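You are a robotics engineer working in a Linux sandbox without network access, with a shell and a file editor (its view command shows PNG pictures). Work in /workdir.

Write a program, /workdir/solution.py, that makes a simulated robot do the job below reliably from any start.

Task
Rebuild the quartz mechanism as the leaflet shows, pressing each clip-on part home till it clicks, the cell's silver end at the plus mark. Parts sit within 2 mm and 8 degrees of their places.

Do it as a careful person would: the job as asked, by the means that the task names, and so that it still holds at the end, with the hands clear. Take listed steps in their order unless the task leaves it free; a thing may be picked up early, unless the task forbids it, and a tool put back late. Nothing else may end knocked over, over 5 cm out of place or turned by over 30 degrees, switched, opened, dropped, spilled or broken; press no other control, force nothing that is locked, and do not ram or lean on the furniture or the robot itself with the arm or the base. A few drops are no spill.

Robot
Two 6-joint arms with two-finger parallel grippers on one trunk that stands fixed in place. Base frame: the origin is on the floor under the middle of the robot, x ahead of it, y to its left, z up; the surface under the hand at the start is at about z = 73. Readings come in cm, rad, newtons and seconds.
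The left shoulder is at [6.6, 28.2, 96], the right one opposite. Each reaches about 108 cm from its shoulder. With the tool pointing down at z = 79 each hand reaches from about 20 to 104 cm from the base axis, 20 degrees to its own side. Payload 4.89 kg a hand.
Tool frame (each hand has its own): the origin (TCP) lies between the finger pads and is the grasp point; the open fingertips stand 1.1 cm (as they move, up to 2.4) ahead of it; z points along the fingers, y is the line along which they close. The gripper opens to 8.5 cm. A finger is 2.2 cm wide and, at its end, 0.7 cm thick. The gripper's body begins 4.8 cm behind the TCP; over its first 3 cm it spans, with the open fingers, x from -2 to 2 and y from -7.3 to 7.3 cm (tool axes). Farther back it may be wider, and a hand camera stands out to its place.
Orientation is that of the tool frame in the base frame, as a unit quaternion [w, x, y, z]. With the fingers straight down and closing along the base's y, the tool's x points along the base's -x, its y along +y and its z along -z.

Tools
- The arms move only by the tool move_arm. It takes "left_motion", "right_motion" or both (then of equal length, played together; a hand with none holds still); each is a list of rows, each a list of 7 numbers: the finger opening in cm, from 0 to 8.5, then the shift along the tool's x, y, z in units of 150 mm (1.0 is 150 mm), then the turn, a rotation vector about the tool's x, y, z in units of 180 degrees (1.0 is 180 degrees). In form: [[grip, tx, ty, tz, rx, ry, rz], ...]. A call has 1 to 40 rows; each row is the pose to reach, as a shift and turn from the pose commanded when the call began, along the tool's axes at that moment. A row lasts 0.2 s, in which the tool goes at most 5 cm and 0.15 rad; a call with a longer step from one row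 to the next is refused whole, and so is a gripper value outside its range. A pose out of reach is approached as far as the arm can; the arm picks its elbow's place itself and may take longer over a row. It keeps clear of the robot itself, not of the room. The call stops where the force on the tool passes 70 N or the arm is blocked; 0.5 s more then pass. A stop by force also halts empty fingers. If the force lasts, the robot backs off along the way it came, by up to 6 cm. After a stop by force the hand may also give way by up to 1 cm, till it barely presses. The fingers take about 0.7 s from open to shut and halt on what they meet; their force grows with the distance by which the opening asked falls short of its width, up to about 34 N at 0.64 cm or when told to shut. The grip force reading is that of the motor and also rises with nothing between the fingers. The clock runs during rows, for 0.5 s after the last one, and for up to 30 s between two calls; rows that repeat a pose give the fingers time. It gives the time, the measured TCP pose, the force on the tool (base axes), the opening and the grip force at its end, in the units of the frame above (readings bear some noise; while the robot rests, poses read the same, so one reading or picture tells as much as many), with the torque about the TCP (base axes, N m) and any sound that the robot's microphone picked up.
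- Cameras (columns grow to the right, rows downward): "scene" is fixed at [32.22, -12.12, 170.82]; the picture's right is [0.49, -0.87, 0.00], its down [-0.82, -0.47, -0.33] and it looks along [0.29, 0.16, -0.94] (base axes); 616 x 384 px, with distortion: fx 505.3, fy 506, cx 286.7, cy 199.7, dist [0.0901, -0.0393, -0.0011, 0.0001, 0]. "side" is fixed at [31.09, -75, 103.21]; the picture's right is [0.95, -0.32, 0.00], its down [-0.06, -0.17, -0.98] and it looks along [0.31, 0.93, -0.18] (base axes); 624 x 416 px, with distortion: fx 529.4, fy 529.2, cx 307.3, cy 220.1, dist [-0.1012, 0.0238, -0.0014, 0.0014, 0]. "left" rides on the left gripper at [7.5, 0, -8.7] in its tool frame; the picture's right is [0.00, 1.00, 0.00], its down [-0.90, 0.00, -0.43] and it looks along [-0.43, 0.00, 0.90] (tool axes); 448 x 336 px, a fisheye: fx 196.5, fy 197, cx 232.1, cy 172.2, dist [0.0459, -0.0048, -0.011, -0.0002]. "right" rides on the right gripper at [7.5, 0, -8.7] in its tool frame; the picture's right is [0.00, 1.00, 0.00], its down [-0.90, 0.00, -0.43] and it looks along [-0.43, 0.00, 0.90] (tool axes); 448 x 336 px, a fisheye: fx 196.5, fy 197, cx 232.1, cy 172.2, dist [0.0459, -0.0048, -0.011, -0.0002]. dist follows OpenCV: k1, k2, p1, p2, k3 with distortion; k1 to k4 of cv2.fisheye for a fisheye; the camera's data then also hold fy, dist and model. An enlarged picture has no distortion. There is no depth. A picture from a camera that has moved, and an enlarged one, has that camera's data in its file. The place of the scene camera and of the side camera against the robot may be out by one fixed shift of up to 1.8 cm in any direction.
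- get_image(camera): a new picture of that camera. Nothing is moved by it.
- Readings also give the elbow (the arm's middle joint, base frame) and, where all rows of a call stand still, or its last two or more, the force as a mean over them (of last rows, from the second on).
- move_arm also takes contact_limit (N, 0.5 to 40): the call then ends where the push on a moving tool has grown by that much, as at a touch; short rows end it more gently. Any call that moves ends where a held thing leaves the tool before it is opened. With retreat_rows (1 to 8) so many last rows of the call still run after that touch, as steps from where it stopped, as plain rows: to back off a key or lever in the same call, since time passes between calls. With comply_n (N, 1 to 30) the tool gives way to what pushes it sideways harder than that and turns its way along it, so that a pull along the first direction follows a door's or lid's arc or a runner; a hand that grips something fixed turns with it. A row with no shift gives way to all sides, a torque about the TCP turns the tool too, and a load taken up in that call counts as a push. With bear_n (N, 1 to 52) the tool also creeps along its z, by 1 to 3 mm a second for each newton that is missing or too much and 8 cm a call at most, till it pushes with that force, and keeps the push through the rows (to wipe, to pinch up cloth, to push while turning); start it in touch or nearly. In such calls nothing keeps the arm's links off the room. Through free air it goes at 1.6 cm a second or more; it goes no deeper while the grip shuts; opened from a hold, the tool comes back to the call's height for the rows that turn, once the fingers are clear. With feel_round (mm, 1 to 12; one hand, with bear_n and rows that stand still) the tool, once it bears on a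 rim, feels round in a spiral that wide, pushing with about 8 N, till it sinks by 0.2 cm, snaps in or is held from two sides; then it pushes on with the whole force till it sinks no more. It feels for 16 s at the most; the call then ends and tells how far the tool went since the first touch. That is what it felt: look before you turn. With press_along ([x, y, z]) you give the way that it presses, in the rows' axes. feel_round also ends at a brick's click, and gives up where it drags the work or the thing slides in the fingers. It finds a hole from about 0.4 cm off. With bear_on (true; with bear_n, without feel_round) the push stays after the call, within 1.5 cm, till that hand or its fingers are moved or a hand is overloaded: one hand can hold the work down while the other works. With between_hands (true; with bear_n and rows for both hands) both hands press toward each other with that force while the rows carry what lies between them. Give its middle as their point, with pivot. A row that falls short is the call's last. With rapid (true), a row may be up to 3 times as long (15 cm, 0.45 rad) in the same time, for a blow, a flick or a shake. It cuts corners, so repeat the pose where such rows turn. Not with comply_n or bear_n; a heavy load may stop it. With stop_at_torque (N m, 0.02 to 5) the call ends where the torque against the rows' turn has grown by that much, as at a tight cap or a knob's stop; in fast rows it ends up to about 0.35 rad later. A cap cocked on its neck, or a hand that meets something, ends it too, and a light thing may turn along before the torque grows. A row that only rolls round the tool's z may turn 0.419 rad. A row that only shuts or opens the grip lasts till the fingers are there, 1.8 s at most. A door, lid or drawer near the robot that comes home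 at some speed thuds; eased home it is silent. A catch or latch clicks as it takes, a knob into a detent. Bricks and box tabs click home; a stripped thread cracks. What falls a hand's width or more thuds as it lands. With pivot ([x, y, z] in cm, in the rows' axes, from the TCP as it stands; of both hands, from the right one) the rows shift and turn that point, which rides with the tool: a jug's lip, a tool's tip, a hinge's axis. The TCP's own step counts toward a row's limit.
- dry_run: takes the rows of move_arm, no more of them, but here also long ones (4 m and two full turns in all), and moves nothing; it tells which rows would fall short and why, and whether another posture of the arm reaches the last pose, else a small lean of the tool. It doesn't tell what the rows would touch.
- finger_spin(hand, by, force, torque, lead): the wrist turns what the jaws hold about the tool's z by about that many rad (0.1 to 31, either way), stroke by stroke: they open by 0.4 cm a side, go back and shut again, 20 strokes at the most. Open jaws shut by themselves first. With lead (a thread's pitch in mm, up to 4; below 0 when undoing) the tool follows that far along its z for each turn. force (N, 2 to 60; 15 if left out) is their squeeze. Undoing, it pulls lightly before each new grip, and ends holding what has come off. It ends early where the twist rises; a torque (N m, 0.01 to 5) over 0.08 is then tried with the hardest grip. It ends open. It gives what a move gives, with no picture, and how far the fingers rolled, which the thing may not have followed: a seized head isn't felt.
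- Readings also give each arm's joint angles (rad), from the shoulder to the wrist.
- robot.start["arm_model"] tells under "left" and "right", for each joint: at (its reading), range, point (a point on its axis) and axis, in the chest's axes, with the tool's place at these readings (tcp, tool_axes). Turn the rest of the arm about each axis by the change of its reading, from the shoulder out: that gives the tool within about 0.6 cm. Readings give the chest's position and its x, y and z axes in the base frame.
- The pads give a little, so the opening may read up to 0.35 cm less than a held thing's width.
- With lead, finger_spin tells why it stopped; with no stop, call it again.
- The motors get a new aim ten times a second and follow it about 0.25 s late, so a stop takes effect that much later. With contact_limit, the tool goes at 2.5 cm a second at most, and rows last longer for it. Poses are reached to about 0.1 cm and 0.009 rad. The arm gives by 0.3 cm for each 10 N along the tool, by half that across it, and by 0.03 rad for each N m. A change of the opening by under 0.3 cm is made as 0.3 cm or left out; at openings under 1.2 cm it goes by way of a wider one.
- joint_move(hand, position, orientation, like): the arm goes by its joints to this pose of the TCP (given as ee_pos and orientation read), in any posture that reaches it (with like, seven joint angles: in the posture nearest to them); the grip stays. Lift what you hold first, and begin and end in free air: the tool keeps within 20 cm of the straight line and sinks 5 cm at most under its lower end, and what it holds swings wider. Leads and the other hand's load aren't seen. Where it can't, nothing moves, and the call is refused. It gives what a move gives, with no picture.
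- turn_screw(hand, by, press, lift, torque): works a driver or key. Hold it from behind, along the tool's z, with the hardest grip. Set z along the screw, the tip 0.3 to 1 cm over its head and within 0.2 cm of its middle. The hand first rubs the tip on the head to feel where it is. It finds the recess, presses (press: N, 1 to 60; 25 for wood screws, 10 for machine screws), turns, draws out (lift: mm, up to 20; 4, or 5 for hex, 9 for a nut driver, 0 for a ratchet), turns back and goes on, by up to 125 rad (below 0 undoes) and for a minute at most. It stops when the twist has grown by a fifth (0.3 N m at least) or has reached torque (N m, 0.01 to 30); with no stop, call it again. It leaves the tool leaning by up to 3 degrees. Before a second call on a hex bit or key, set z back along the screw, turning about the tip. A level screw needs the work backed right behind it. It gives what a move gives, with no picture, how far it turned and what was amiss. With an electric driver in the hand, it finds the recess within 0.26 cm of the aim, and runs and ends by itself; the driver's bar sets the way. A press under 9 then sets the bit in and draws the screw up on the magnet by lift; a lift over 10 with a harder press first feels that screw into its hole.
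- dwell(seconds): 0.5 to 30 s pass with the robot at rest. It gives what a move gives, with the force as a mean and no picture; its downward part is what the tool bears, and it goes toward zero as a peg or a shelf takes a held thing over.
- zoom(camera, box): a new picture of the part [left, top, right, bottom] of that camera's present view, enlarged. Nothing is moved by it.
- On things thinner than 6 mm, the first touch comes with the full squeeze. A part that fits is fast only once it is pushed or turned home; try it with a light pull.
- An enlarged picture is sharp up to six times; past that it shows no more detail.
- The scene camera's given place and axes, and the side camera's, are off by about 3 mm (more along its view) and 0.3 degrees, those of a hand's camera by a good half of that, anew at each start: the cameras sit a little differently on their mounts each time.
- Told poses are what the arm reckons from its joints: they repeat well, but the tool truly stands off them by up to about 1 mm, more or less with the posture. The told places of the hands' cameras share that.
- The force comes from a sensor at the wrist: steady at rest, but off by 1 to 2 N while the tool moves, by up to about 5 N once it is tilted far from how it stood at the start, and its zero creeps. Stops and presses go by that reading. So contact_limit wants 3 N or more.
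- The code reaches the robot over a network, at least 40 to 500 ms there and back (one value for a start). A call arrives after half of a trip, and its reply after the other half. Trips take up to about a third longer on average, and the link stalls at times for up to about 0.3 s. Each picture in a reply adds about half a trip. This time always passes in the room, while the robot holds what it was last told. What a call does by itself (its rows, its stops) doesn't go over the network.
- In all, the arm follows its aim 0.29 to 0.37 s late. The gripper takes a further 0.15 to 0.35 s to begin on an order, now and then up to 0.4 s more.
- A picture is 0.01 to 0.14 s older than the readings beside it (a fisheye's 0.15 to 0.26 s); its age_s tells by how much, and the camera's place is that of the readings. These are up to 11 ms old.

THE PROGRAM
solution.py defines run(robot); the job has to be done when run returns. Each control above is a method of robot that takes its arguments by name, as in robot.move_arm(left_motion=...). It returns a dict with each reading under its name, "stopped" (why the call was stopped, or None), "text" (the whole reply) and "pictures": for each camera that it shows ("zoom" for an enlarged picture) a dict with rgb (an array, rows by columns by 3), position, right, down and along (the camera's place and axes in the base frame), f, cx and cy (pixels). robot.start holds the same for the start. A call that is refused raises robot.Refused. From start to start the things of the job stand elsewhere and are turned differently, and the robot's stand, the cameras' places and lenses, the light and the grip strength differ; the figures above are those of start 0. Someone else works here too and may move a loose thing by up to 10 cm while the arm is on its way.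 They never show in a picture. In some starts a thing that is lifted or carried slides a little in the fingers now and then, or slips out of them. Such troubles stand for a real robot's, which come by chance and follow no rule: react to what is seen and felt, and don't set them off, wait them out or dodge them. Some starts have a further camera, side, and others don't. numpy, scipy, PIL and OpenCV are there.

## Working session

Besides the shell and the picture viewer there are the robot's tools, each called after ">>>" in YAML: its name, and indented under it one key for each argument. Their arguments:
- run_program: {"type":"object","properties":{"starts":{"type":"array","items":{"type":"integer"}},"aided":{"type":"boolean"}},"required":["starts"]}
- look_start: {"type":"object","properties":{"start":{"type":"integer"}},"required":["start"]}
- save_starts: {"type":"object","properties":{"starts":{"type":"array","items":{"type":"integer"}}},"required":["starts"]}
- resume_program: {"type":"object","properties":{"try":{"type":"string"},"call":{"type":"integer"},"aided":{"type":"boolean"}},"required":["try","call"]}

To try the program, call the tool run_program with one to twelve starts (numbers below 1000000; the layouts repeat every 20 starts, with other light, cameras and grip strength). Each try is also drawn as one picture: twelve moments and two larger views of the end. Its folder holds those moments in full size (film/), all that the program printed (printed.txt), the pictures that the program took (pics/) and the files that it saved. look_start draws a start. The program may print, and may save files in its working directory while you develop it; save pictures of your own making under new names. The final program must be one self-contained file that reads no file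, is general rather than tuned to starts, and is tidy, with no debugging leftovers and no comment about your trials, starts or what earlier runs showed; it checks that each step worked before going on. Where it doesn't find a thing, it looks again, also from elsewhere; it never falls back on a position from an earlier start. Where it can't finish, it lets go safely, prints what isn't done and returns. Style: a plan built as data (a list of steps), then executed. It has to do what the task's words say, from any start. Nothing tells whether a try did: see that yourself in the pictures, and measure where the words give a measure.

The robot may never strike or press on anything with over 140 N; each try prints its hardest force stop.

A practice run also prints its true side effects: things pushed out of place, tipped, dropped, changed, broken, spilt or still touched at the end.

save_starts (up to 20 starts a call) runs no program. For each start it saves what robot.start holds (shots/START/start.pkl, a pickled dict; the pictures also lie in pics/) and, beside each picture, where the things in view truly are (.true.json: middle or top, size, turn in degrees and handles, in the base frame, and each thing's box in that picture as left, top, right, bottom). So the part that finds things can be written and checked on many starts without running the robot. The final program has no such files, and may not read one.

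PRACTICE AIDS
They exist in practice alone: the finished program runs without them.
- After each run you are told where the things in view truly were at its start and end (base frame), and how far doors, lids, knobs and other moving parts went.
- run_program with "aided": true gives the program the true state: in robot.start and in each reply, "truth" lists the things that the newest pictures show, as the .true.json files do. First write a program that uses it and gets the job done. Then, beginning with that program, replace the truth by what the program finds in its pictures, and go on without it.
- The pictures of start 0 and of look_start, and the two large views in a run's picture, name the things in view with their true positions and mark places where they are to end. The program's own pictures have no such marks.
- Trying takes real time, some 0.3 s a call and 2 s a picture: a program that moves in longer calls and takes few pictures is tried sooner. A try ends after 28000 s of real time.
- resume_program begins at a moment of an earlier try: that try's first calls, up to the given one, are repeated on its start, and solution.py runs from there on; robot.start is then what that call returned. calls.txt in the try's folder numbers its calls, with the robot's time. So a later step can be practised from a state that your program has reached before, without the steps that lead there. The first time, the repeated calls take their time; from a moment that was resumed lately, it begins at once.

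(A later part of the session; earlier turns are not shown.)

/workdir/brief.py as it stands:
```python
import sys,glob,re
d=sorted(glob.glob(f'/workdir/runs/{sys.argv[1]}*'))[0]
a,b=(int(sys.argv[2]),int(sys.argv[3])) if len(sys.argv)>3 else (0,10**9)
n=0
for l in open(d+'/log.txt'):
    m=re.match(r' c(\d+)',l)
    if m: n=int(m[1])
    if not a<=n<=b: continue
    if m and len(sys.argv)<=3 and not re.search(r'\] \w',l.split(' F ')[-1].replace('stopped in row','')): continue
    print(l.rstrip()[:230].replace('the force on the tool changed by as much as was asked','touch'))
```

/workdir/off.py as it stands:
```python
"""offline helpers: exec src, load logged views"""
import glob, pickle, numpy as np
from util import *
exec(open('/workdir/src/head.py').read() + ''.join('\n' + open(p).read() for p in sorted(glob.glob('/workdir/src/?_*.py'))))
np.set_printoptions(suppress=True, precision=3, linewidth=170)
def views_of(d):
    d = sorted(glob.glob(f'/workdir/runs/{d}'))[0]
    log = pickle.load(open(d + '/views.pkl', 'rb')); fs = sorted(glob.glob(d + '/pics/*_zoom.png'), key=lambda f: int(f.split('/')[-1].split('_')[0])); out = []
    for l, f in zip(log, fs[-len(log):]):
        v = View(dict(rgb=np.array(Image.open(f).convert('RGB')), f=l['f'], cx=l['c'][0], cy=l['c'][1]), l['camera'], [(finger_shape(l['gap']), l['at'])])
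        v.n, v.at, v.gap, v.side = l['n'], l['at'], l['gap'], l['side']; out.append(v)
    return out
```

View /workdir/runs/025_start5/film.png

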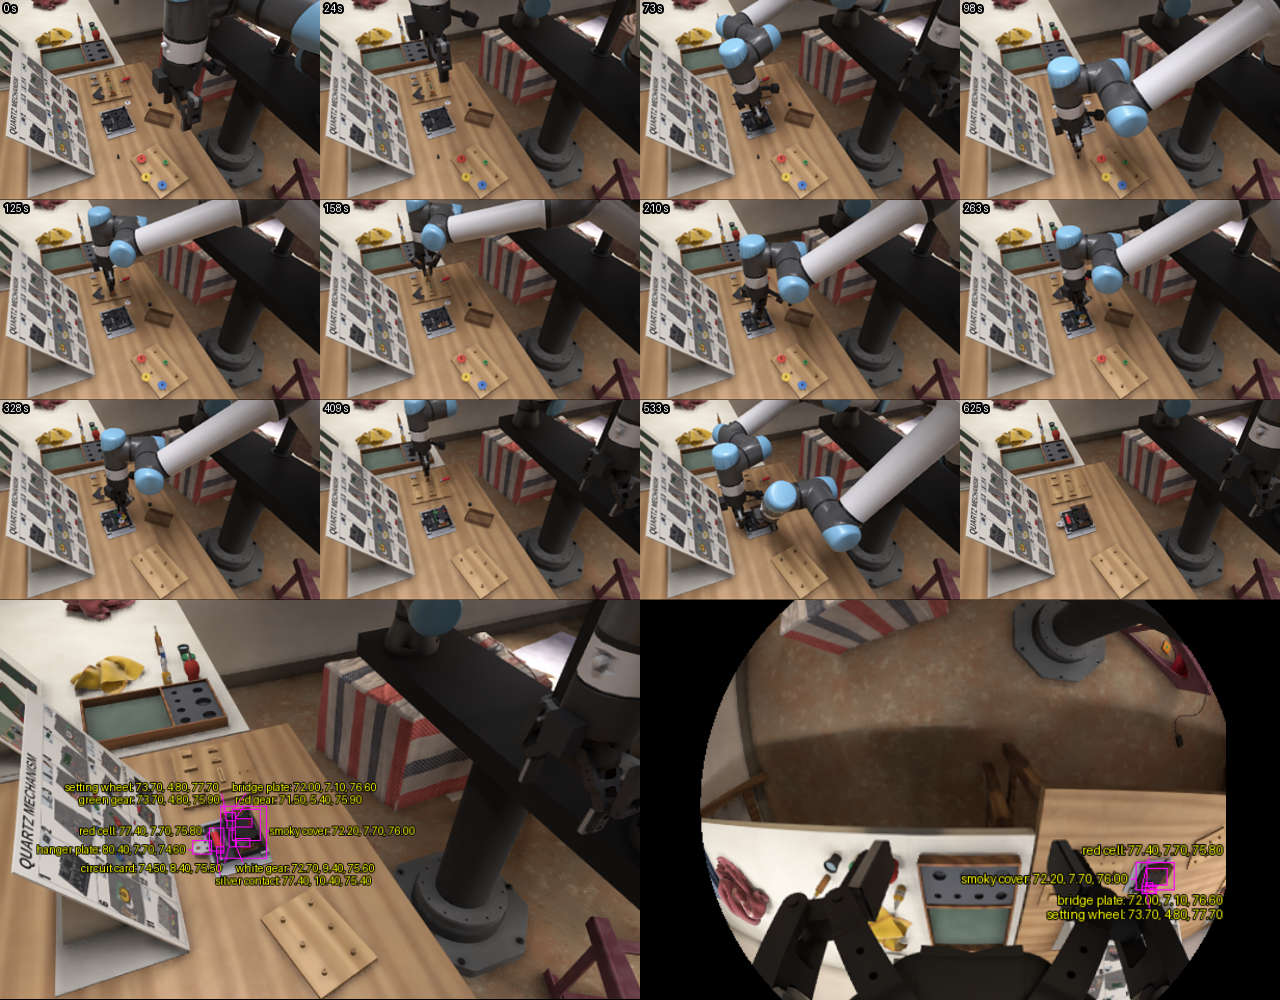

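>>> run_program:
  starts: [0,1,2,3,4,6,7,8,9,10]

```text
start 0: the program ran to its end; ended at 847 s after 456 calls; force stops 0; side effects: none; picture: runs/026_start0/film.png
truly, at the start (base frame, cm): stator plate middle [68.3, -16.7, 75.0], turned -89.0 degrees; copper coil middle [61.8, -6.7, 75.5], turned -89.0 degrees; rotor middle [56.8, 2.9, 73.9], turned -164.0 degrees; white gear middle [57.9, -0.3, 73.8], turned 29.0 degrees; yellow gear middle [67.0, 23.9, 73.7], turned 88.0 degrees; blue gear middle [55.5, 31.6, 75.5], turned -72.0 degrees; red gear middle [58.9, 21.1, 75.4], turned -72.0 degrees; green gear middle [51.9, 24.6, 75.4], turned -72.0 degrees; circuit card middle [61.6, -11.9, 74.9], turned -89.0 degrees; bridge plate middle [67.7, -9.0, 75.0], turned -89.0 degrees; gold contact middle [61.9, -17.5, 74.9], turned -89.0 degrees; silver contact middle [62.0, -21.8, 74.9], turned -89.0 degrees; smoky cover middle [50.6, 6.2, 74.1], turned -99.0 degrees; setting wheel middle [81.7, -17.5, 73.6], turned 29.0 degrees; hanger plate middle [68.1, -21.8, 75.0], turned -89.0 degrees; red cell middle [42.0, 6.0, 73.7], turned -36.0 degrees
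truly, at the end (base frame, cm): stator plate middle [62.6, 10.9, 74.6], turned -90.0 degrees; copper coil middle [61.8, -6.7, 75.5], turned -89.0 degrees; rotor middle [56.8, 2.9, 73.9], turned -164.0 degrees; white gear middle [57.9, -0.3, 73.8], turned 29.0 degrees; yellow gear middle [67.0, 23.9, 73.7], turned 88.0 degrees; blue gear middle [55.5, 31.6, 75.5], turned -72.0 degrees; red gear middle [58.9, 21.1, 75.4], turned -72.0 degrees; green gear middle [51.9, 24.6, 75.4], turned -72.0 degrees; circuit card middle [61.6, -11.9, 74.9], turned -89.0 degrees; bridge plate middle [67.7, -9.0, 75.0], turned -89.0 degrees; gold contact middle [61.9, -17.5, 74.9], turned -89.0 degrees; silver contact middle [62.0, -21.8, 74.9], turned -89.0 degrees; smoky cover middle [50.6, 6.2, 74.1], turned -99.0 degrees; setting wheel middle [81.7, -17.5, 73.6], turned 29.0 degrees; hanger plate middle [68.1, -21.8, 75.0], turned -89.0 degrees; red cell middle [42.0, 6.0, 73.7], turned -36.0 degrees
take (rotor): the rotor is not to be found
take (rotor): the rotor is not to be found
take (rotor): the rotor is not to be found
take (rotor): the rotor is not to be found
take (rotor): the rotor is not to be found
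Not fitted: rotor, copper coil, circuit card, white gear, yellow gear, blue gear, green gear, red gear, bridge plate, silver contact, gold contact, smoky cover, hanger plate, setting wheel, red cell
sim time 847.0 cpu 177

start 1: the program ran to its end; ended at 686 s after 458 calls; force stops 0; side effects: none; picture: runs/026_start1/film.png
truly, at the start (base frame, cm): stator plate middle [59.0, -20.3, 75.0], turned -83.0 degrees; copper coil middle [51.4, -11.0, 75.5], turned -83.0 degrees; rotor middle [34.6, -2.2, 73.9], turned 129.0 degrees; white gear middle [38.4, 17.0, 73.8], turned 54.0 degrees; yellow gear middle [58.3, 18.9, 73.7], turned 177.0 degrees; blue gear middle [52.4, 28.8, 75.5], turned -90.0 degrees; red gear middle [52.4, 17.8, 75.4], turned -90.0 degrees; green gear middle [46.8, 23.3, 75.4], turned -90.0 degrees; circuit card middle [51.8, -16.2, 74.9], turned -83.0 degrees; bridge plate middle [57.6, -12.7, 75.0], turned -83.0 degrees; gold contact middle [52.7, -21.8, 74.9], turned -83.0 degrees; silver contact middle [53.2, -26.0, 74.9], turned -83.0 degrees; smoky cover middle [42.3, 37.5, 74.1], turned 173.0 degrees; setting wheel middle [36.7, -26.9, 73.6], turned -72.0 degrees; hanger plate middle [59.3, -25.4, 75.0], turned -83.0 degrees; red cell middle [35.7, -10.0, 73.7], turned -31.0 degrees
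truly, at the end (base frame, cm): stator plate middle [52.5, 5.9, 74.6], turned -90.0 degrees; copper coil middle [51.4, -11.0, 75.5], turned -83.0 degrees; rotor middle [34.6, -2.2, 73.9], turned 129.0 degrees; white gear middle [38.4, 17.0, 73.8], turned 54.0 degrees; yellow gear middle [58.3, 18.9, 73.7], turned 177.0 degrees; blue gear middle [52.4, 28.8, 75.5], turned -90.0 degrees; red gear middle [52.4, 17.8, 75.4], turned -90.0 degrees; green gear middle [46.8, 23.3, 75.4], turned -90.0 degrees; circuit card middle [51.8, -16.2, 74.9], turned -83.0 degrees; bridge plate middle [57.6, -12.7, 75.0], turned -83.0 degrees; gold contact middle [52.7, -21.8, 74.9], turned -83.0 degrees; silver contact middle [53.2, -26.0, 74.9], turned -83.0 degrees; smoky cover middle [42.3, 37.5, 74.1], turned 173.0 degrees; setting wheel middle [36.7, -26.9, 73.6], turned -72.0 degrees; hanger plate middle [59.3, -25.4, 75.0], turned -83.0 degrees; red cell middle [35.7, -10.0, 73.7], turned -31.0 degrees
take (rotor): the rotor is not to be found
take (rotor): the rotor is not to be found
take (rotor): the rotor is not to be found
take (rotor): the rotor is not to be found
take (rotor): the rotor is not to be found
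Not fitted: rotor, copper coil, circuit card, white gear, yellow gear, blue gear, green gear, red gear, bridge plate, silver contact, gold contact, smoky cover, hanger plate, setting wheel, red cell
sim time 685.5 cpu 174

start 2: the program ran to its end; ended at 703 s after 457 calls; force stops 0; side effects: none; picture: runs/026_start2/film.png
truly, at the start (base frame, cm): stator plate middle [53.0, -21.4, 75.0], turned -89.0 degrees; copper coil middle [46.4, -11.4, 75.5], turned -89.0 degrees; rotor middle [44.8, -3.9, 73.9], turned -10.0 degrees; white gear middle [37.0, 10.5, 73.8], turned -54.0 degrees; yellow gear middle [60.9, 26.9, 73.7], turned -63.0 degrees; blue gear middle [46.6, 29.5, 75.5], turned -91.0 degrees; red gear middle [46.5, 18.5, 75.4], turned -91.0 degrees; green gear middle [41.0, 24.0, 75.4], turned -91.0 degrees; circuit card middle [46.2, -16.6, 74.9], turned -89.0 degrees; bridge plate middle [52.4, -13.7, 75.0], turned -89.0 degrees; gold contact middle [46.6, -22.2, 74.9], turned -89.0 degrees; silver contact middle [46.7, -26.5, 74.9], turned -89.0 degrees; smoky cover middle [34.7, -1.8, 74.1], turned -90.0 degrees; setting wheel middle [59.9, -8.2, 73.6], turned 77.0 degrees; hanger plate middle [52.8, -26.5, 75.0], turned -89.0 degrees; red cell middle [33.8, -20.8, 73.7], turned -44.0 degrees
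truly, at the end (base frame, cm): stator plate middle [52.5, 6.0, 74.6], turned -90.0 degrees; copper coil middle [46.4, -11.4, 75.5], turned -89.0 degrees; rotor middle [44.8, -3.9, 73.9], turned -10.0 degrees; white gear middle [37.0, 10.5, 73.8], turned -54.0 degrees; yellow gear middle [60.9, 26.9, 73.7], turned -63.0 degrees; blue gear middle [46.6, 29.5, 75.5], turned -91.0 degrees; red gear middle [46.5, 18.5, 75.4], turned -91.0 degrees; green gear middle [41.0, 24.0, 75.4], turned -91.0 degrees; circuit card middle [46.2, -16.6, 74.9], turned -89.0 degrees; bridge plate middle [52.4, -13.7, 75.0], turned -89.0 degrees; gold contact middle [46.6, -22.2, 74.9], turned -89.0 degrees; silver contact middle [46.7, -26.5, 74.9], turned -89.0 degrees; smoky cover middle [34.7, -1.8, 74.1], turned -90.0 degrees; setting wheel middle [59.9, -8.2, 73.6], turned 77.0 degrees; hanger plate middle [52.8, -26.5, 75.0], turned -89.0 degrees; red cell middle [33.8, -20.8, 73.7], turned -44.0 degrees
take (rotor): the rotor is not to be found
take (rotor): the rotor is not to be found
take (rotor): the rotor is not to be found
take (rotor): the rotor is not to be found
take (rotor): the rotor is not to be found
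Not fitted: rotor, copper coil, circuit card, white gear, yellow gear, blue gear, green gear, red gear, bridge plate, silver contact, gold contact, smoky cover, hanger plate, setting wheel, red cell
sim time 702.7 cpu 176

start 3: the program ran to its end; ended at 626 s after 413 calls; force stops 0; side effects: none; picture: runs/026_start3/film.png
truly, at the start (base frame, cm): stator plate middle [71.8, -19.5, 75.0], turned -101.0 degrees; copper coil middle [67.4, -8.4, 75.5], turned -101.0 degrees; rotor middle [53.1, 20.8, 73.9], turned 33.0 degrees; white gear middle [74.7, 2.7, 73.8], turned -53.0 degrees; yellow gear middle [68.2, 26.7, 73.7], turned 118.0 degrees; blue gear middle [62.4, 28.8, 75.5], turned -90.0 degrees; red gear middle [62.4, 17.8, 75.4], turned -90.0 degrees; green gear middle [56.8, 23.3, 75.4], turned -90.0 degrees; circuit card middle [66.2, -13.4, 74.9], turned -101.0 degrees; bridge plate middle [72.8, -11.8, 75.0], turned -101.0 degrees; gold contact middle [65.4, -19.0, 74.9], turned -101.0 degrees; silver contact middle [64.6, -23.2, 74.9], turned -101.0 degrees; smoky cover middle [47.7, -10.4, 74.1], turned 177.0 degrees; setting wheel middle [44.5, 9.7, 73.6], turned -17.0 degrees; hanger plate middle [70.6, -24.4, 75.0], turned -101.0 degrees; red cell middle [61.9, -27.5, 74.3], turned 91.0 degrees
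truly, at the end (base frame, cm): stator plate middle [62.5, 5.9, 74.6], turned -91.0 degrees; copper coil middle [62.5, 6.6, 75.2], turned -91.0 degrees; rotor middle [61.5, 5.4, 75.4], turned 79.0 degrees; white gear middle [62.7, 4.4, 75.6], turned -112.0 degrees; yellow gear middle [61.7, 3.0, 75.7], turned 153.0 degrees; blue gear middle [62.8, 1.7, 75.8], turned -60.0 degrees; red gear middle [61.4, 0.4, 75.9], turned -50.0 degrees; green gear middle [63.7, -0.2, 75.9], turned -149.0 degrees; circuit card middle [64.5, 3.4, 75.5], turned -90.0 degrees; bridge plate middle [62.0, 2.1, 76.6], turned -91.0 degrees; gold contact middle [67.4, 0.1, 75.4], turned -90.0 degrees; silver contact middle [67.4, 5.4, 75.5], turned -91.0 degrees; smoky cover middle [62.2, 2.7, 76.0], turned -90.0 degrees; setting wheel middle [63.7, -0.2, 77.7], turned -57.0 degrees; hanger plate middle [70.4, 2.7, 74.6], turned -90.0 degrees; red cell middle [67.4, 2.7, 75.8], turned -90.0 degrees
The mechanism is rebuilt.
sim time 626.4 cpu 50

start 4: the program ran to its end; ended at 538 s after 362 calls; force stops 0; side effects: none; picture: runs/026_start4/film.png
truly, at the start (base frame, cm): stator plate middle [57.1, -16.6, 75.0], turned -83.0 degrees; copper coil middle [49.5, -7.3, 75.5], turned -83.0 degrees; rotor middle [61.9, 9.6, 73.9], turned 100.0 degrees; white gear middle [64.4, 20.3, 73.8], turned 177.0 degrees; yellow gear middle [31.7, 10.0, 73.7], turned -169.0 degrees; blue gear middle [55.8, 39.4, 75.5], turned -81.0 degrees; red gear middle [57.6, 28.5, 75.4], turned -81.0 degrees; green gear middle [51.2, 33.1, 75.4], turned -81.0 degrees; circuit card middle [49.9, -12.5, 74.9], turned -83.0 degrees; bridge plate middle [55.7, -8.9, 75.0], turned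 -83.0 degrees; gold contact middle [50.8, -18.1, 74.9], turned -83.0 degrees; silver contact middle [51.3, -22.3, 74.9], turned -83.0 degrees; smoky cover middle [39.2, 20.9, 74.1], turned -54.0 degrees; setting wheel middle [38.9, -0.4, 73.6], turned 146.0 degrees; hanger plate middle [57.4, -21.6, 75.0], turned -83.0 degrees; red cell middle [34.7, -16.6, 73.7], turned 45.0 degrees
truly, at the end (base frame, cm): stator plate middle [57.0, -18.6, 74.1], turned -88.0 degrees; copper coil middle [49.5, -7.3, 75.5], turned -83.0 degrees; rotor middle [61.9, 9.6, 73.9], turned 100.0 degrees; white gear middle [64.4, 20.3, 73.8], turned 177.0 degrees; yellow gear middle [31.7, 10.0, 73.7], turned -169.0 degrees; blue gear middle [55.8, 39.4, 75.5], turned -81.0 degrees; red gear middle [57.6, 28.5, 75.4], turned -81.0 degrees; green gear middle [51.2, 33.1, 75.4], turned -81.0 degrees; circuit card middle [49.9, -12.5, 74.9], turned -83.0 degrees; bridge plate middle [55.7, -8.9, 75.0], turned -83.0 degrees; gold contact middle [50.8, -17.9, 74.9], turned -83.0 degrees; silver contact middle [51.3, -22.1, 74.9], turned -83.0 degrees; smoky cover middle [39.2, 20.9, 74.1], turned -54.0 degrees; setting wheel middle [38.9, -0.4, 73.6], turned 146.0 degrees; hanger plate middle [57.4, -21.6, 75.0], turned -83.0 degrees; red cell middle [34.7, -16.6, 73.7], turned 45.0 degrees
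take (stator plate): the fingers missed the stator plate
take (stator plate): the stator plate is not to be found
take (stator plate): the stator plate is not to be found
take (stator plate): the stator plate is not to be found
take (stator plate): the stator plate is not to be found
Not fitted: stator plate, rotor, copper coil, circuit card, white gear, yellow gear, blue gear, green gear, red gear, bridge plate, silver contact, gold contact, smoky cover, hanger plate, setting wheel, red cell
sim time 538.0 cpu 148

start 6: the program ran to its end; ended at 753 s after 516 calls; force stops 0; side effects: none; picture: runs/026_start6/film.png
truly, at the start (base frame, cm): stator plate middle [65.2, -17.7, 75.0], turned -87.0 degrees; copper coil middle [58.2, -8.0, 75.5], turned -87.0 degrees; rotor middle [73.6, 0.9, 73.9], turned 68.0 degrees; white gear middle [59.3, 40.5, 73.8], turned 121.0 degrees; yellow gear middle [70.5, 18.5, 73.7], turned -74.0 degrees; blue gear middle [71.2, 38.0, 75.5], turned -91.0 degrees; red gear middle [71.1, 27.0, 75.4], turned -91.0 degrees; green gear middle [65.6, 32.6, 75.4], turned -91.0 degrees; circuit card middle [58.3, -13.2, 74.9], turned -87.0 degrees; bridge plate middle [64.3, -10.0, 75.0], turned -87.0 degrees; gold contact middle [58.8, -18.8, 74.9], turned -87.0 degrees; silver contact middle [59.1, -23.0, 74.9], turned -87.0 degrees; smoky cover middle [52.0, 20.7, 74.1], turned 157.0 degrees; setting wheel middle [75.0, -17.0, 73.6], turned -88.0 degrees; hanger plate middle [65.2, -22.8, 75.0], turned -87.0 degrees; red cell middle [46.6, -5.8, 73.7], turned 124.0 degrees
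truly, at the end (base frame, cm): stator plate middle [62.6, 10.9, 74.6], turned -90.0 degrees; copper coil middle [62.6, 11.6, 75.2], turned -91.0 degrees; rotor middle [61.5, 10.4, 75.4], turned 128.0 degrees; white gear middle [62.7, 9.4, 75.6], turned 71.0 degrees; yellow gear middle [61.7, 8.0, 75.7], turned -28.0 degrees; blue gear middle [62.7, 6.7, 75.8], turned -73.0 degrees; red gear middle [61.5, 5.4, 75.9], turned -61.0 degrees; green gear middle [63.7, 4.8, 75.9], turned -160.0 degrees; circuit card middle [64.5, 8.4, 75.5], turned -90.0 degrees; bridge plate middle [62.0, 7.1, 76.6], turned -90.0 degrees; gold contact middle [67.4, 5.1, 75.4], turned -90.0 degrees; silver contact middle [67.4, 10.4, 75.4], turned -90.0 degrees; smoky cover middle [62.2, 7.7, 76.0], turned -90.0 degrees; setting wheel middle [63.7, 4.8, 77.7], turned -99.0 degrees; hanger plate middle [70.4, 7.7, 74.6], turned -90.0 degrees; red cell middle [67.4, 7.7, 75.8], turned -90.0 degrees
take (rotor): the rotor is not to be found
The mechanism is rebuilt.
sim time 752.7 cpu 91

start 7: the program ran to its end; ended at 99 s after 63 calls; force stops 0; side effects: none; picture: runs/026_start7/film.png
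truly, at the start (base frame, cm): stator plate middle [73.3, -19.3, 75.0], turned -102.0 degrees; copper coil middle [69.2, -8.1, 75.5], turned -102.0 degrees; rotor middle [65.9, 0.1, 73.9], turned -76.0 degrees; white gear middle [72.7, 34.1, 73.8], turned 29.0 degrees; yellow gear middle [83.3, 13.5, 73.7], turned 100.0 degrees; blue gear middle [72.4, 28.8, 75.5], turned -90.0 degrees; red gear middle [72.4, 17.8, 75.4], turned -90.0 degrees; green gear middle [66.8, 23.3, 75.4], turned -90.0 degrees; circuit card middle [67.8, -13.1, 74.9], turned -102.0 degrees; bridge plate middle [74.5, -11.7, 75.0], turned -102.0 degrees; gold contact middle [66.9, -18.6, 74.9], turned -102.0 degrees; silver contact middle [65.9, -22.8, 74.9], turned -102.0 degrees; smoky cover middle [60.4, 7.1, 74.1], turned 17.0 degrees; setting wheel middle [55.0, -27.7, 73.6], turned -27.0 degrees; hanger plate middle [71.9, -24.2, 75.0], turned -102.0 degrees; red cell middle [70.2, -30.4, 73.7], turned -46.0 degrees
truly, at the end (base frame, cm): stator plate middle [72.6, 5.9, 74.6], turned -89.0 degrees; copper coil middle [69.2, -8.1, 75.5], turned -102.0 degrees; rotor middle [65.9, 0.1, 73.9], turned -76.0 degrees; white gear middle [72.7, 34.1, 73.8], turned 29.0 degrees; yellow gear middle [83.3, 13.5, 73.7], turned 100.0 degrees; blue gear middle [72.4, 28.8, 75.5], turned -90.0 degrees; red gear middle [72.4, 17.8, 75.4], turned -90.0 degrees; green gear middle [66.8, 23.3, 75.4], turned -90.0 degrees; circuit card middle [67.8, -13.1, 74.9], turned -102.0 degrees; bridge plate middle [74.5, -11.7, 75.0], turned -102.0 degrees; gold contact middle [66.9, -18.6, 74.9], turned -102.0 degrees; silver contact middle [65.9, -22.8, 74.9], turned -102.0 degrees; smoky cover middle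 [60.4, 7.1, 74.1], turned 17.0 degrees; setting wheel middle [55.0, -27.7, 73.6], turned -27.0 degrees; hanger plate middle [71.9, -24.2, 75.0], turned -102.0 degrees; red cell middle [70.2, -30.4, 73.7], turned -46.0 degrees
take (rotor): the right arm was stopped on its way
take (rotor): the right arm was stopped on its way
take (rotor): the right arm was stopped on its way
take (rotor): the right arm was stopped on its way
take (rotor): the right arm was stopped on its way
Not fitted: rotor, copper coil, circuit card, white gear, yellow gear, blue gear, green gear, red gear, bridge plate, silver contact, gold contact, smoky cover, hanger plate, setting wheel, red cell
sim time 99.3 cpu 19

start 8: the program ran to its end; ended at 715 s after 456 calls; force stops 0; side effects: none; picture: runs/026_start8/film.png
truly, at the start (base frame, cm): stator plate middle [67.3, -17.0, 75.0], turned -85.0 degrees; copper coil middle [59.9, -7.5, 75.5], turned -85.0 degrees; rotor middle [54.4, 1.4, 73.9], turned 51.0 degrees; white gear middle [50.9, 33.9, 73.8], turned 176.0 degrees; yellow gear middle [43.5, 4.3, 73.7], turned -105.0 degrees; blue gear middle [68.3, 30.9, 75.5], turned -102.0 degrees; red gear middle [66.0, 20.1, 75.4], turned -102.0 degrees; green gear middle [61.7, 26.7, 75.4], turned -102.0 degrees; circuit card middle [60.2, -12.7, 74.9], turned -85.0 degrees; bridge plate middle [66.1, -9.4, 75.0], turned -85.0 degrees; gold contact middle [61.0, -18.3, 74.9], turned -85.0 degrees; silver contact middle [61.4, -22.6, 74.9], turned -85.0 degrees; smoky cover middle [45.3, -21.5, 74.1], turned 66.0 degrees; setting wheel middle [74.7, -3.9, 73.6], turned 23.0 degrees; hanger plate middle [67.4, -22.1, 75.0], turned -85.0 degrees; red cell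 middle [55.0, -16.9, 74.7], turned 76.0 degrees
truly, at the end (base frame, cm): stator plate middle [62.6, 10.9, 74.6], turned -89.0 degrees; copper coil middle [59.9, -7.5, 75.5], turned -85.0 degrees; rotor middle [54.4, 1.4, 73.9], turned 51.0 degrees; white gear middle [50.9, 33.9, 73.8], turned 176.0 degrees; yellow gear middle [43.5, 4.3, 73.7], turned -105.0 degrees; blue gear middle [68.3, 30.9, 75.5], turned -102.0 degrees; red gear middle [66.0, 20.1, 75.4], turned -102.0 degrees; green gear middle [61.7, 26.7, 75.4], turned -102.0 degrees; circuit card middle [60.2, -12.7, 74.9], turned -85.0 degrees; bridge plate middle [66.1, -9.4, 75.0], turned -85.0 degrees; gold contact middle [61.0, -18.3, 74.9], turned -85.0 degrees; silver contact middle [61.4, -22.6, 74.9], turned -85.0 degrees; smoky cover middle [45.3, -21.5, 74.1], turned 66.0 degrees; setting wheel middle [74.7, -3.9, 73.6], turned 23.0 degrees; hanger plate middle [67.4, -22.1, 75.0], turned -85.0 degrees; red cell middle [55.2, -16.9, 74.7], turned 76.0 degrees
take (rotor): the rotor is not to be found
take (rotor): the rotor is not to be found
take (rotor): the rotor is not to be found
take (rotor): the rotor is not to be found
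take (rotor): the rotor is not to be found
Not fitted: rotor, copper coil, circuit card, white gear, yellow gear, blue gear, green gear, red gear, bridge plate, silver contact, gold contact, smoky cover, hanger plate, setting wheel, red cell
sim time 714.7 cpu 177

start 9: the program ran to its end; ended at 698 s after 454 calls; force stops 0; side effects: none; picture: runs/026_start9/film.png
truly, at the start (base frame, cm): stator plate middle [56.8, -10.9, 75.0], turned -88.0 degrees; copper coil middle [50.0, -1.0, 75.5], turned -88.0 degrees; rotor middle [63.7, 17.3, 73.9], turned -75.0 degrees; white gear middle [39.3, 4.4, 73.8], turned 105.0 degrees; yellow gear middle [65.7, 23.5, 73.7], turned -74.0 degrees; blue gear middle [64.4, 37.3, 75.5], turned -103.0 degrees; red gear middle [61.8, 26.6, 75.4], turned -103.0 degrees; green gear middle [57.6, 33.2, 75.4], turned -103.0 degrees; circuit card middle [50.0, -6.2, 74.9], turned -88.0 degrees; bridge plate middle [56.0, -3.2, 75.0], turned -88.0 degrees; gold contact middle [50.4, -11.8, 74.9], turned -88.0 degrees; silver contact middle [50.5, -16.1, 74.9], turned -88.0 degrees; smoky cover middle [39.6, 18.6, 74.1], turned 20.0 degrees; setting wheel middle [42.9, -1.6, 74.6], turned -52.0 degrees; hanger plate middle [56.6, -15.9, 75.0], turned -88.0 degrees; red cell middle [43.8, 9.0, 73.7], turned -173.0 degrees
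truly, at the end (base frame, cm): stator plate middle [52.6, 15.9, 74.6], turned -89.0 degrees; copper coil middle [50.0, -1.0, 75.5], turned -88.0 degrees; rotor middle [63.7, 17.3, 73.9], turned -75.0 degrees; white gear middle [39.3, 4.4, 73.8], turned 105.0 degrees; yellow gear middle [65.7, 23.5, 73.7], turned -74.0 degrees; blue gear middle [64.4, 37.3, 75.5], turned -103.0 degrees; red gear middle [61.8, 26.6, 75.4], turned -103.0 degrees; green gear middle [57.6, 33.2, 75.4], turned -103.0 degrees; circuit card middle [50.0, -6.2, 74.9], turned -88.0 degrees; bridge plate middle [56.0, -3.2, 75.0], turned -88.0 degrees; gold contact middle [50.4, -11.8, 74.9], turned -88.0 degrees; silver contact middle [50.5, -16.1, 74.9], turned -88.0 degrees; smoky cover middle [39.6, 18.6, 74.1], turned 20.0 degrees; setting wheel middle [42.9, -1.6, 74.6], turned -52.0 degrees; hanger plate middle [56.6, -15.9, 75.0], turned -88.0 degrees; red cell middle [43.8, 9.0, 73.7], turned -173.0 degrees
take (rotor): the rotor is not to be found
take (rotor): the rotor is not to be found
take (rotor): the rotor is not to be found
take (rotor): the rotor is not to be found
take (rotor): the rotor is not to be found
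Not fitted: rotor, copper coil, circuit card, white gear, yellow gear, blue gear, green gear, red gear, bridge plate, silver contact, gold contact, smoky cover, hanger plate, setting wheel, red cell
sim time 697.6 cpu 175

start 10: the program ran to its end; ended at 511 s after 372 calls; force stops 0; side effects: none; picture: runs/026_start10/film.png
truly, at the start (base frame, cm): stator plate middle [76.6, -26.4, 75.0], turned -87.0 degrees; copper coil middle [69.6, -16.7, 75.5], turned -87.0 degrees; rotor middle [78.7, -9.0, 73.9], turned -161.0 degrees; white gear middle [68.9, -10.9, 73.8], turned -148.0 degrees; yellow gear middle [77.2, 13.7, 73.7], turned -130.0 degrees; blue gear middle [58.3, 25.0, 75.5], turned -61.0 degrees; red gear middle [63.6, 15.4, 75.4], turned -61.0 degrees; green gear middle [56.1, 17.5, 75.4], turned -61.0 degrees; circuit card middle [69.7, -21.9, 74.9], turned -87.0 degrees; bridge plate middle [75.7, -18.8, 75.0], turned -87.0 degrees; gold contact middle [70.2, -27.5, 74.9], turned -87.0 degrees; silver contact middle [70.4, -31.8, 74.9], turned -87.0 degrees; smoky cover middle [51.9, -19.1, 74.1], turned -84.0 degrees; setting wheel middle [59.9, -10.5, 73.6], turned -144.0 degrees; hanger plate middle [76.5, -31.5, 75.0], turned -87.0 degrees; red cell middle [55.2, -30.6, 73.7], turned 131.0 degrees
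truly, at the end (base frame, cm): stator plate middle [67.6, 0.9, 74.6], turned -90.0 degrees; copper coil middle [67.6, 1.7, 75.2], turned -89.0 degrees; rotor middle [66.6, 0.5, 75.4], turned -120.0 degrees; white gear middle [67.8, -0.5, 75.6], turned -171.0 degrees; yellow gear middle [66.7, -2.0, 75.7], turned -79.0 degrees; blue gear middle [67.8, -3.2, 75.8], turned -22.0 degrees; red gear middle [66.5, -4.5, 75.9], turned -22.0 degrees; green gear middle [68.7, -5.1, 75.9], turned -121.0 degrees; circuit card middle [69.6, -1.5, 75.5], turned -90.0 degrees; bridge plate middle [67.0, -2.8, 76.6], turned -90.0 degrees; gold contact middle [70.2, -27.5, 74.9], turned -87.0 degrees; silver contact middle [73.4, 0.6, 75.1], turned -179.0 degrees; smoky cover middle [51.9, -19.1, 74.1], turned -84.0 degrees; setting wheel middle [59.9, -10.5, 73.6], turned -144.0 degrees; hanger plate middle [76.5, -31.5, 75.0], turned -87.0 degrees; red cell middle [55.2, -30.6, 73.7], turned 131.0 degrees
insert (circuit card): the circuit card does not go in
press_home (silver contact): the silver contact did not click
take (silver contact): the fingers missed the silver contact
take (silver contact): the fingers missed the silver contact
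take (silver contact): the fingers missed the silver contact
take (silver contact): not found: silver contact
Not fitted: silver contact, gold contact, smoky cover, hanger plate, setting wheel, red cell
sim time 511.1 cpu 58
```

```bash
cd /workdir; for s in 0 1 2 8 9; do grep -m1 "find rotor" runs/026_start$s/log.txt;  grep "fit.* rotor" runs/026_start$s/log.txt | head -4 | cut -c1-150; done; grep -A8 "== take rotor" runs/026_start7/log.txt | head -12 | cut -c1-260; python3 brief.py 026_start4 28 40 | head -40
```

```text
   find rotor 0.84 [39. 48. 73.] 0
   fit19 rotor measure pic[53] sup 0.04 at [39.947 48.01  73.   ] yaw 0.0 d [0.   0.03 0.  ] r [0. 0. 0.]
   fit20 rotor measure pic[55] sup 0.07 at [37.744 48.262 73.001] yaw 0.0 d [0.03 0.04 0.  ] r [-0.  0.  0.]
   fit21 rotor measure pic[80] sup 0.03 at [39.944 47.268 72.999] yaw 0.0 d [-0.   -0.06 -0.  ] r [ 0. -0.  0.]
   fit22 rotor measure pic[82] sup 0.06 at [39.113 47.251 73.001] yaw -0.0 d [0.   0.02 0.  ] r [-0.  0. -0.]
   find rotor 0.77 [29.3 23.  73. ] 0
   fit19 rotor measure pic[55] sup 0.05 at [28.899 22.813 73.   ] yaw 0.0 d [-0.02 -0.01 -0.  ] r [-0. -0.  0.]
   fit20 rotor measure pic[57] sup 0.06 at [28.99  23.899 73.   ] yaw 0.0 d [0.02 0.   0.  ] r [-0.  0.  0.]
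   fit21 rotor measure pic[82] sup 0.17 at [ 28.969 -17.649  73.   ] yaw 0.0 d [-0.    0.03 -0.  ] r [-0.  0.  0.]
   fit22 rotor measure pic[84] sup 0.20 at [ 28.718 -17.078  73.   ] yaw -0.0 d [ 0.    0.02 -0.  ] r [-0.  0. -0.]
   find rotor 0.81 [ 29.5 -18.   73. ] 0
   fit19 rotor measure pic[54] sup 0.03 at [ 28.884 -18.712  73.   ] yaw 0.0 d [-0.02  0.01 -0.  ] r [ 0. -0.  0.]
   fit20 rotor measure pic[56] sup 0.06 at [ 29.013 -18.442  72.999] yaw 0.0 d [-0.02 -0.03 -0.  ] r [ 0. -0.  0.]
   fit21 rotor measure pic[81] sup 0.13 at [ 28.51  -17.382  72.999] yaw 0.0 d [-0.04  0.01 -0.  ] r [ 0. -0.  0.]
   fit22 rotor measure pic[83] sup 0.20 at [ 28.622 -17.326  73.   ] yaw 0.0 d [ 0.01 -0.01 -0.  ] r [-0.  0.  0.]
   find rotor 0.84 [39.2 48.2 73. ] 0
   fit19 rotor measure pic[53] sup 0.12 at [38.452 48.107 73.   ] yaw -0.0 d [ 0.01  0.02 -0.  ] r [-0. -0. -0.]
   fit20 rotor measure pic[55] sup 0.08 at [38.543 47.305 73.   ] yaw -0.0 d [-0.02  0.01 -0.  ] r [-0.  0. -0.]
   fit21 rotor measure pic[80] sup 0.11 at [38.49  46.881 73.   ] yaw 0.0 d [-0.01 -0.   -0.  ] r [-0. -0.  0.]
   fit22 rotor measure pic[82] sup 0.17 at [38.099 47.844 73.   ] yaw -0.0 d [-0.01  0.01  0.  ] r [-0. -0. -0.]
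   find rotor 0.85 [ 29.5 -18.   73. ] 0
   fit19 rotor measure pic[51] sup 0.08 at [ 28.626 -18.409  73.   ] yaw 0.0 d [-0.03 -0.01  0.  ] r [ 0. -0.  0.]
   fit20 rotor measure pic[53] sup 0.06 at [ 29.459 -18.53   73.   ] yaw -0.0 d [-0.03 -0.03  0.  ] r [ 0. -0. -0.]
   fit21 rotor measure pic[78] sup 0.07 at [ 28.519 -17.802  72.999] yaw -0.0 d [-0.04  0.05 -0.  ] r [ 0.  0. -0.]
   fit22 rotor measure pic[80] sup 0.07 at [ 29.439 -18.207  73.001] yaw -0.0 d [-0.01 -0.04  0.  ] r [ 0.  0. -0.]
== take rotor c52 t81
 c53 t83 r n10 g3.00  -> [84.31, 2.3, 83.35] gap 3.0 F [0.3, 0.1, 0.0] 
!!!! take (rotor): the right arm was stopped on its way
== recover rotor c53 t83
 c54 t85 r n4 g3.00  -> [84.3, 2.22, 84.32] gap 3.0 F [0.1, 0.2, -0.1] 
== take rotor c54 t85
 c55 t86 r n7 g3.00  -> [84.37, 2.16, 84.32] gap 3.0 F [0.1, 0.4, -0.2] 
!!!! take (rotor): the right arm was stopped on its way
== recover rotor c55 t86
 c56 t87 r n4 g3.00  -> [84.29, 2.12, 85.25] gap 3.0 F [0.3, 0.4, -0.3] 
== take rotor c56 t87
 c57 t88 r n7 g3.00  -> [84.36, 2.03, 85.22] gap 3.0 F [0.0, 0.2, -0.2] 
 c29 t51 l n11 g8.50  -> [41.96, 42.03, 102.97] gap 8.53 F [0.0, -0.8, -0.5]
 c30 t54 r n13 g3.00  -> [57.84, -15.9, 80.62] gap 3.03 F [0.3, 0.07, 0.49]
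   fit8 stator plate measure pic[31] sup 0.57 at [ 56.943 -15.868  74.855] yaw -83.3 d [ 0.   -0.02 -0.01] r [-0.  -0.   0.7]
   fit9 stator plate measure pic[31] sup 0.67 at [ 56.935 -15.848  74.856] yaw -82.5 d [ 0.03  0.03 -0.  ] r [-0.   0.  -2.5]
   fit10 stator plate measure pic[31] sup 0.59 at [ 56.945 -15.869  74.856] yaw -83.4 d [-0.07 -0.09 -0.  ] r [-0.  -0.   4.6]
 c32 t56 r n1 g1.96  -> [58.0, -15.7, 80.61] gap 1.9 F [0.2, 0.0, 0.5]
 c33 t58 r n5 g1.96 con4.0 -> [57.99, -15.71, 78.58] gap 1.9 F [0.2, -0.4, 0.6]
 c34 t59 r n3 g1.96  -> [58.0, -15.71, 78.59] gap 1.9 F [0.29, -0.18, 0.51]
 c35 t61 r n3 g1.96 con4.0 -> [58.03, -15.74, 77.24] gap 1.9 F [-0.3, 0.1, 0.7]
 c36 t62 r n2 g0.00  -> [58.16, -15.76, 77.53] gap 0.37 F [1.26, -0.14, 4.58]
!!!! take (stator plate): the fingers missed the stator plate
== recover stator plate c36 t62
 c37 t65 r n2 g0.77  -> [58.14, -15.76, 77.51] gap 0.82 F [0.28, 0.2, 0.43]
 c38 t66 r n6 g0.77  -> [58.02, -15.72, 83.33] gap 0.82 F [0.1, 0.3, 0.0]
== take stator plate c38 t66
 c39 t69 r n6 g3.00  -> [58.06, -15.71, 80.6] gap 2.99 F [0.12, 0.01, 0.31]
   fit11 stator plate measure pic[40] sup 0.32 at [ 56.581 -15.943  74.855] yaw -82.8 d [-0.01  0.04 -0.  ] r [ 0.   0.  -0.3]
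   fit12 stator plate measure pic[40] sup 0.24 at [ 56.793 -16.784  74.856] yaw -91.9 d [0.02 0.06 0.  ] r [ 0.  -0.  -1.4]
   fit13 stator plate measure pic[40] sup 0.19 at [ 56.688 -16.687  74.857] yaw -86.1 d [-0.    0.01  0.  ] r [0.  0.  0.3]
```

```bash
cd /workdir && grep -m3 "fit.*measure_held" runs/026_start0/log.txt | cut -c1-100; for s in 0 1 2 3 6 7 8 9 10; do grep -m1 -B1 "n2 g0.00" runs/026_start$s/log.txt | cut -c1-110; grep -m1 HELD runs/026_start$s/log.txt; done; python3 show.py 026_start4 9 p40 026_start0 p31 p38
```

```text
   fit11 stator plate measure_held pic[38] sup 0.82 at [ 68.313 -16.008  77.344] yaw -89.1 d [0.04 0
   fit12 stator plate measure_held pic[38] sup 0.83 at [ 68.306 -16.009  77.355] yaw -89.1 d [0.02 0
   fit13 stator plate measure_held pic[38] sup 0.82 at [ 68.317 -16.009  77.323] yaw -89.1 d [0.11 0
 c35 t75 r n3 g1.96 con4.0 -> [69.38, -15.94, 77.3] gap 2.01 F [1.4, 0.9, 0.2] 
 c36 t77 r n2 g0.00  -> [69.38, -15.94, 77.32] gap 0.99 F [0.83, 0.46, 1.02] 
   HELD stator plate [ 0.661  0.032 -2.608] change [0.037 0.032 0.001] tilt [ 9.6 -0. ]
 c35 t58 r n3 g1.96 con4.0 -> [59.92, -19.5, 77.3] gap 2.01 F [-0.7, -0.2, 0.0] 
 c36 t60 r n2 g0.00  -> [60.0, -19.53, 77.35] gap 0.99 F [-0.41, -0.72, 0.65] 
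   HELD stator plate [ 0.499  0.04  -2.835] change [-0.157  0.04  -0.199] tilt [14.4  0.1]
 c35 t59 r n3 g1.96 con4.0 -> [53.99, -20.75, 77.25] gap 1.95 F [-0.2, -0.1, 1.5] 
 c36 t61 r n2 g0.00  -> [53.99, -20.75, 77.25] gap 0.99 F [-0.26, -0.1, 1.55] 
   HELD stator plate [ 0.685 -0.019 -2.577] change [ 0.035 -0.019 -0.008] tilt [ 9.9 -0. ]
 c35 t58 r n3 g1.96 con4.0 -> [72.99, -18.96, 77.25] gap 1.98 F [-0.1, -0.1, 0.3] 
 c36 t60 r n2 g0.00  -> [73.0, -18.95, 77.27] gap 0.99 F [-0.06, -0.34, 0.73] 
   HELD stator plate [ 0.688 -0.    -2.586] change [ 0.    -0.     0.011] tilt [ 9.8 -0.1]
 c35 t57 r n3 g1.96 con4.0 -> [66.3, -16.93, 77.33] gap 1.96 F [-0.1, -0.7, 0.6] 
 c36 t58 r n2 g0.00  -> [66.28, -16.84, 77.32] gap 1.0 F [-0.07, -0.84, 0.33] 
   HELD stator plate [ 0.697  0.04  -2.628] change [0.014 0.04  0.005] tilt [9.6 0.1]
 c36 t59 r n3 g1.96 con4.0 -> [74.51, -18.87, 77.28] gap 1.96 F [0.3, -0.2, 0.0] 
 c37 t61 r n2 g0.00  -> [74.51, -18.88, 77.29] gap 1.0 F [0.58, -0.23, 0.08] 
   HELD stator plate [ 0.687 -0.032 -2.606] change [-0.008 -0.032 -0.005] tilt [10.  -0.1]
 c35 t64 r n3 g1.96 con4.0 -> [68.28, -16.22, 77.34] gap 1.91 F [-0.1, -0.4, 0.4] 
 c36 t66 r n2 g0.00  -> [68.29, -16.23, 77.33] gap 0.99 F [-0.03, -0.52, 0.26] 
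   HELD stator plate [ 0.692 -0.02  -2.641] change [ 0.022 -0.02   0.002] tilt [ 9.8 -0. ]
 c34 t57 l n3 g1.96 con4.0 -> [57.82, -10.16, 77.34] gap 1.98 F [0.9, -0.1, 0.1] 
 c35 t59 l n2 g0.00  -> [57.82, -10.16, 77.33] gap 0.99 F [0.74, 0.02, 0.09] 
   HELD stator plate [ 0.698 -0.018 -2.607] change [ 0.008 -0.018 -0.002] tilt [ 9.8 -0. ]
 c34 t54 r n3 g1.96 con4.0 -> [77.65, -25.72, 77.3] gap 1.99 F [-0.4, -0.7, 0.2] 
 c35 t55 r n2 g0.00  -> [77.65, -25.73, 77.3] gap 1.01 F [-0.35, -0.7, 0.31] 
   HELD stator plate [ 0.715 -0.036 -2.634] change [-0.005 -0.036 -0.009] tilt [ 9.8 -0. ]
```

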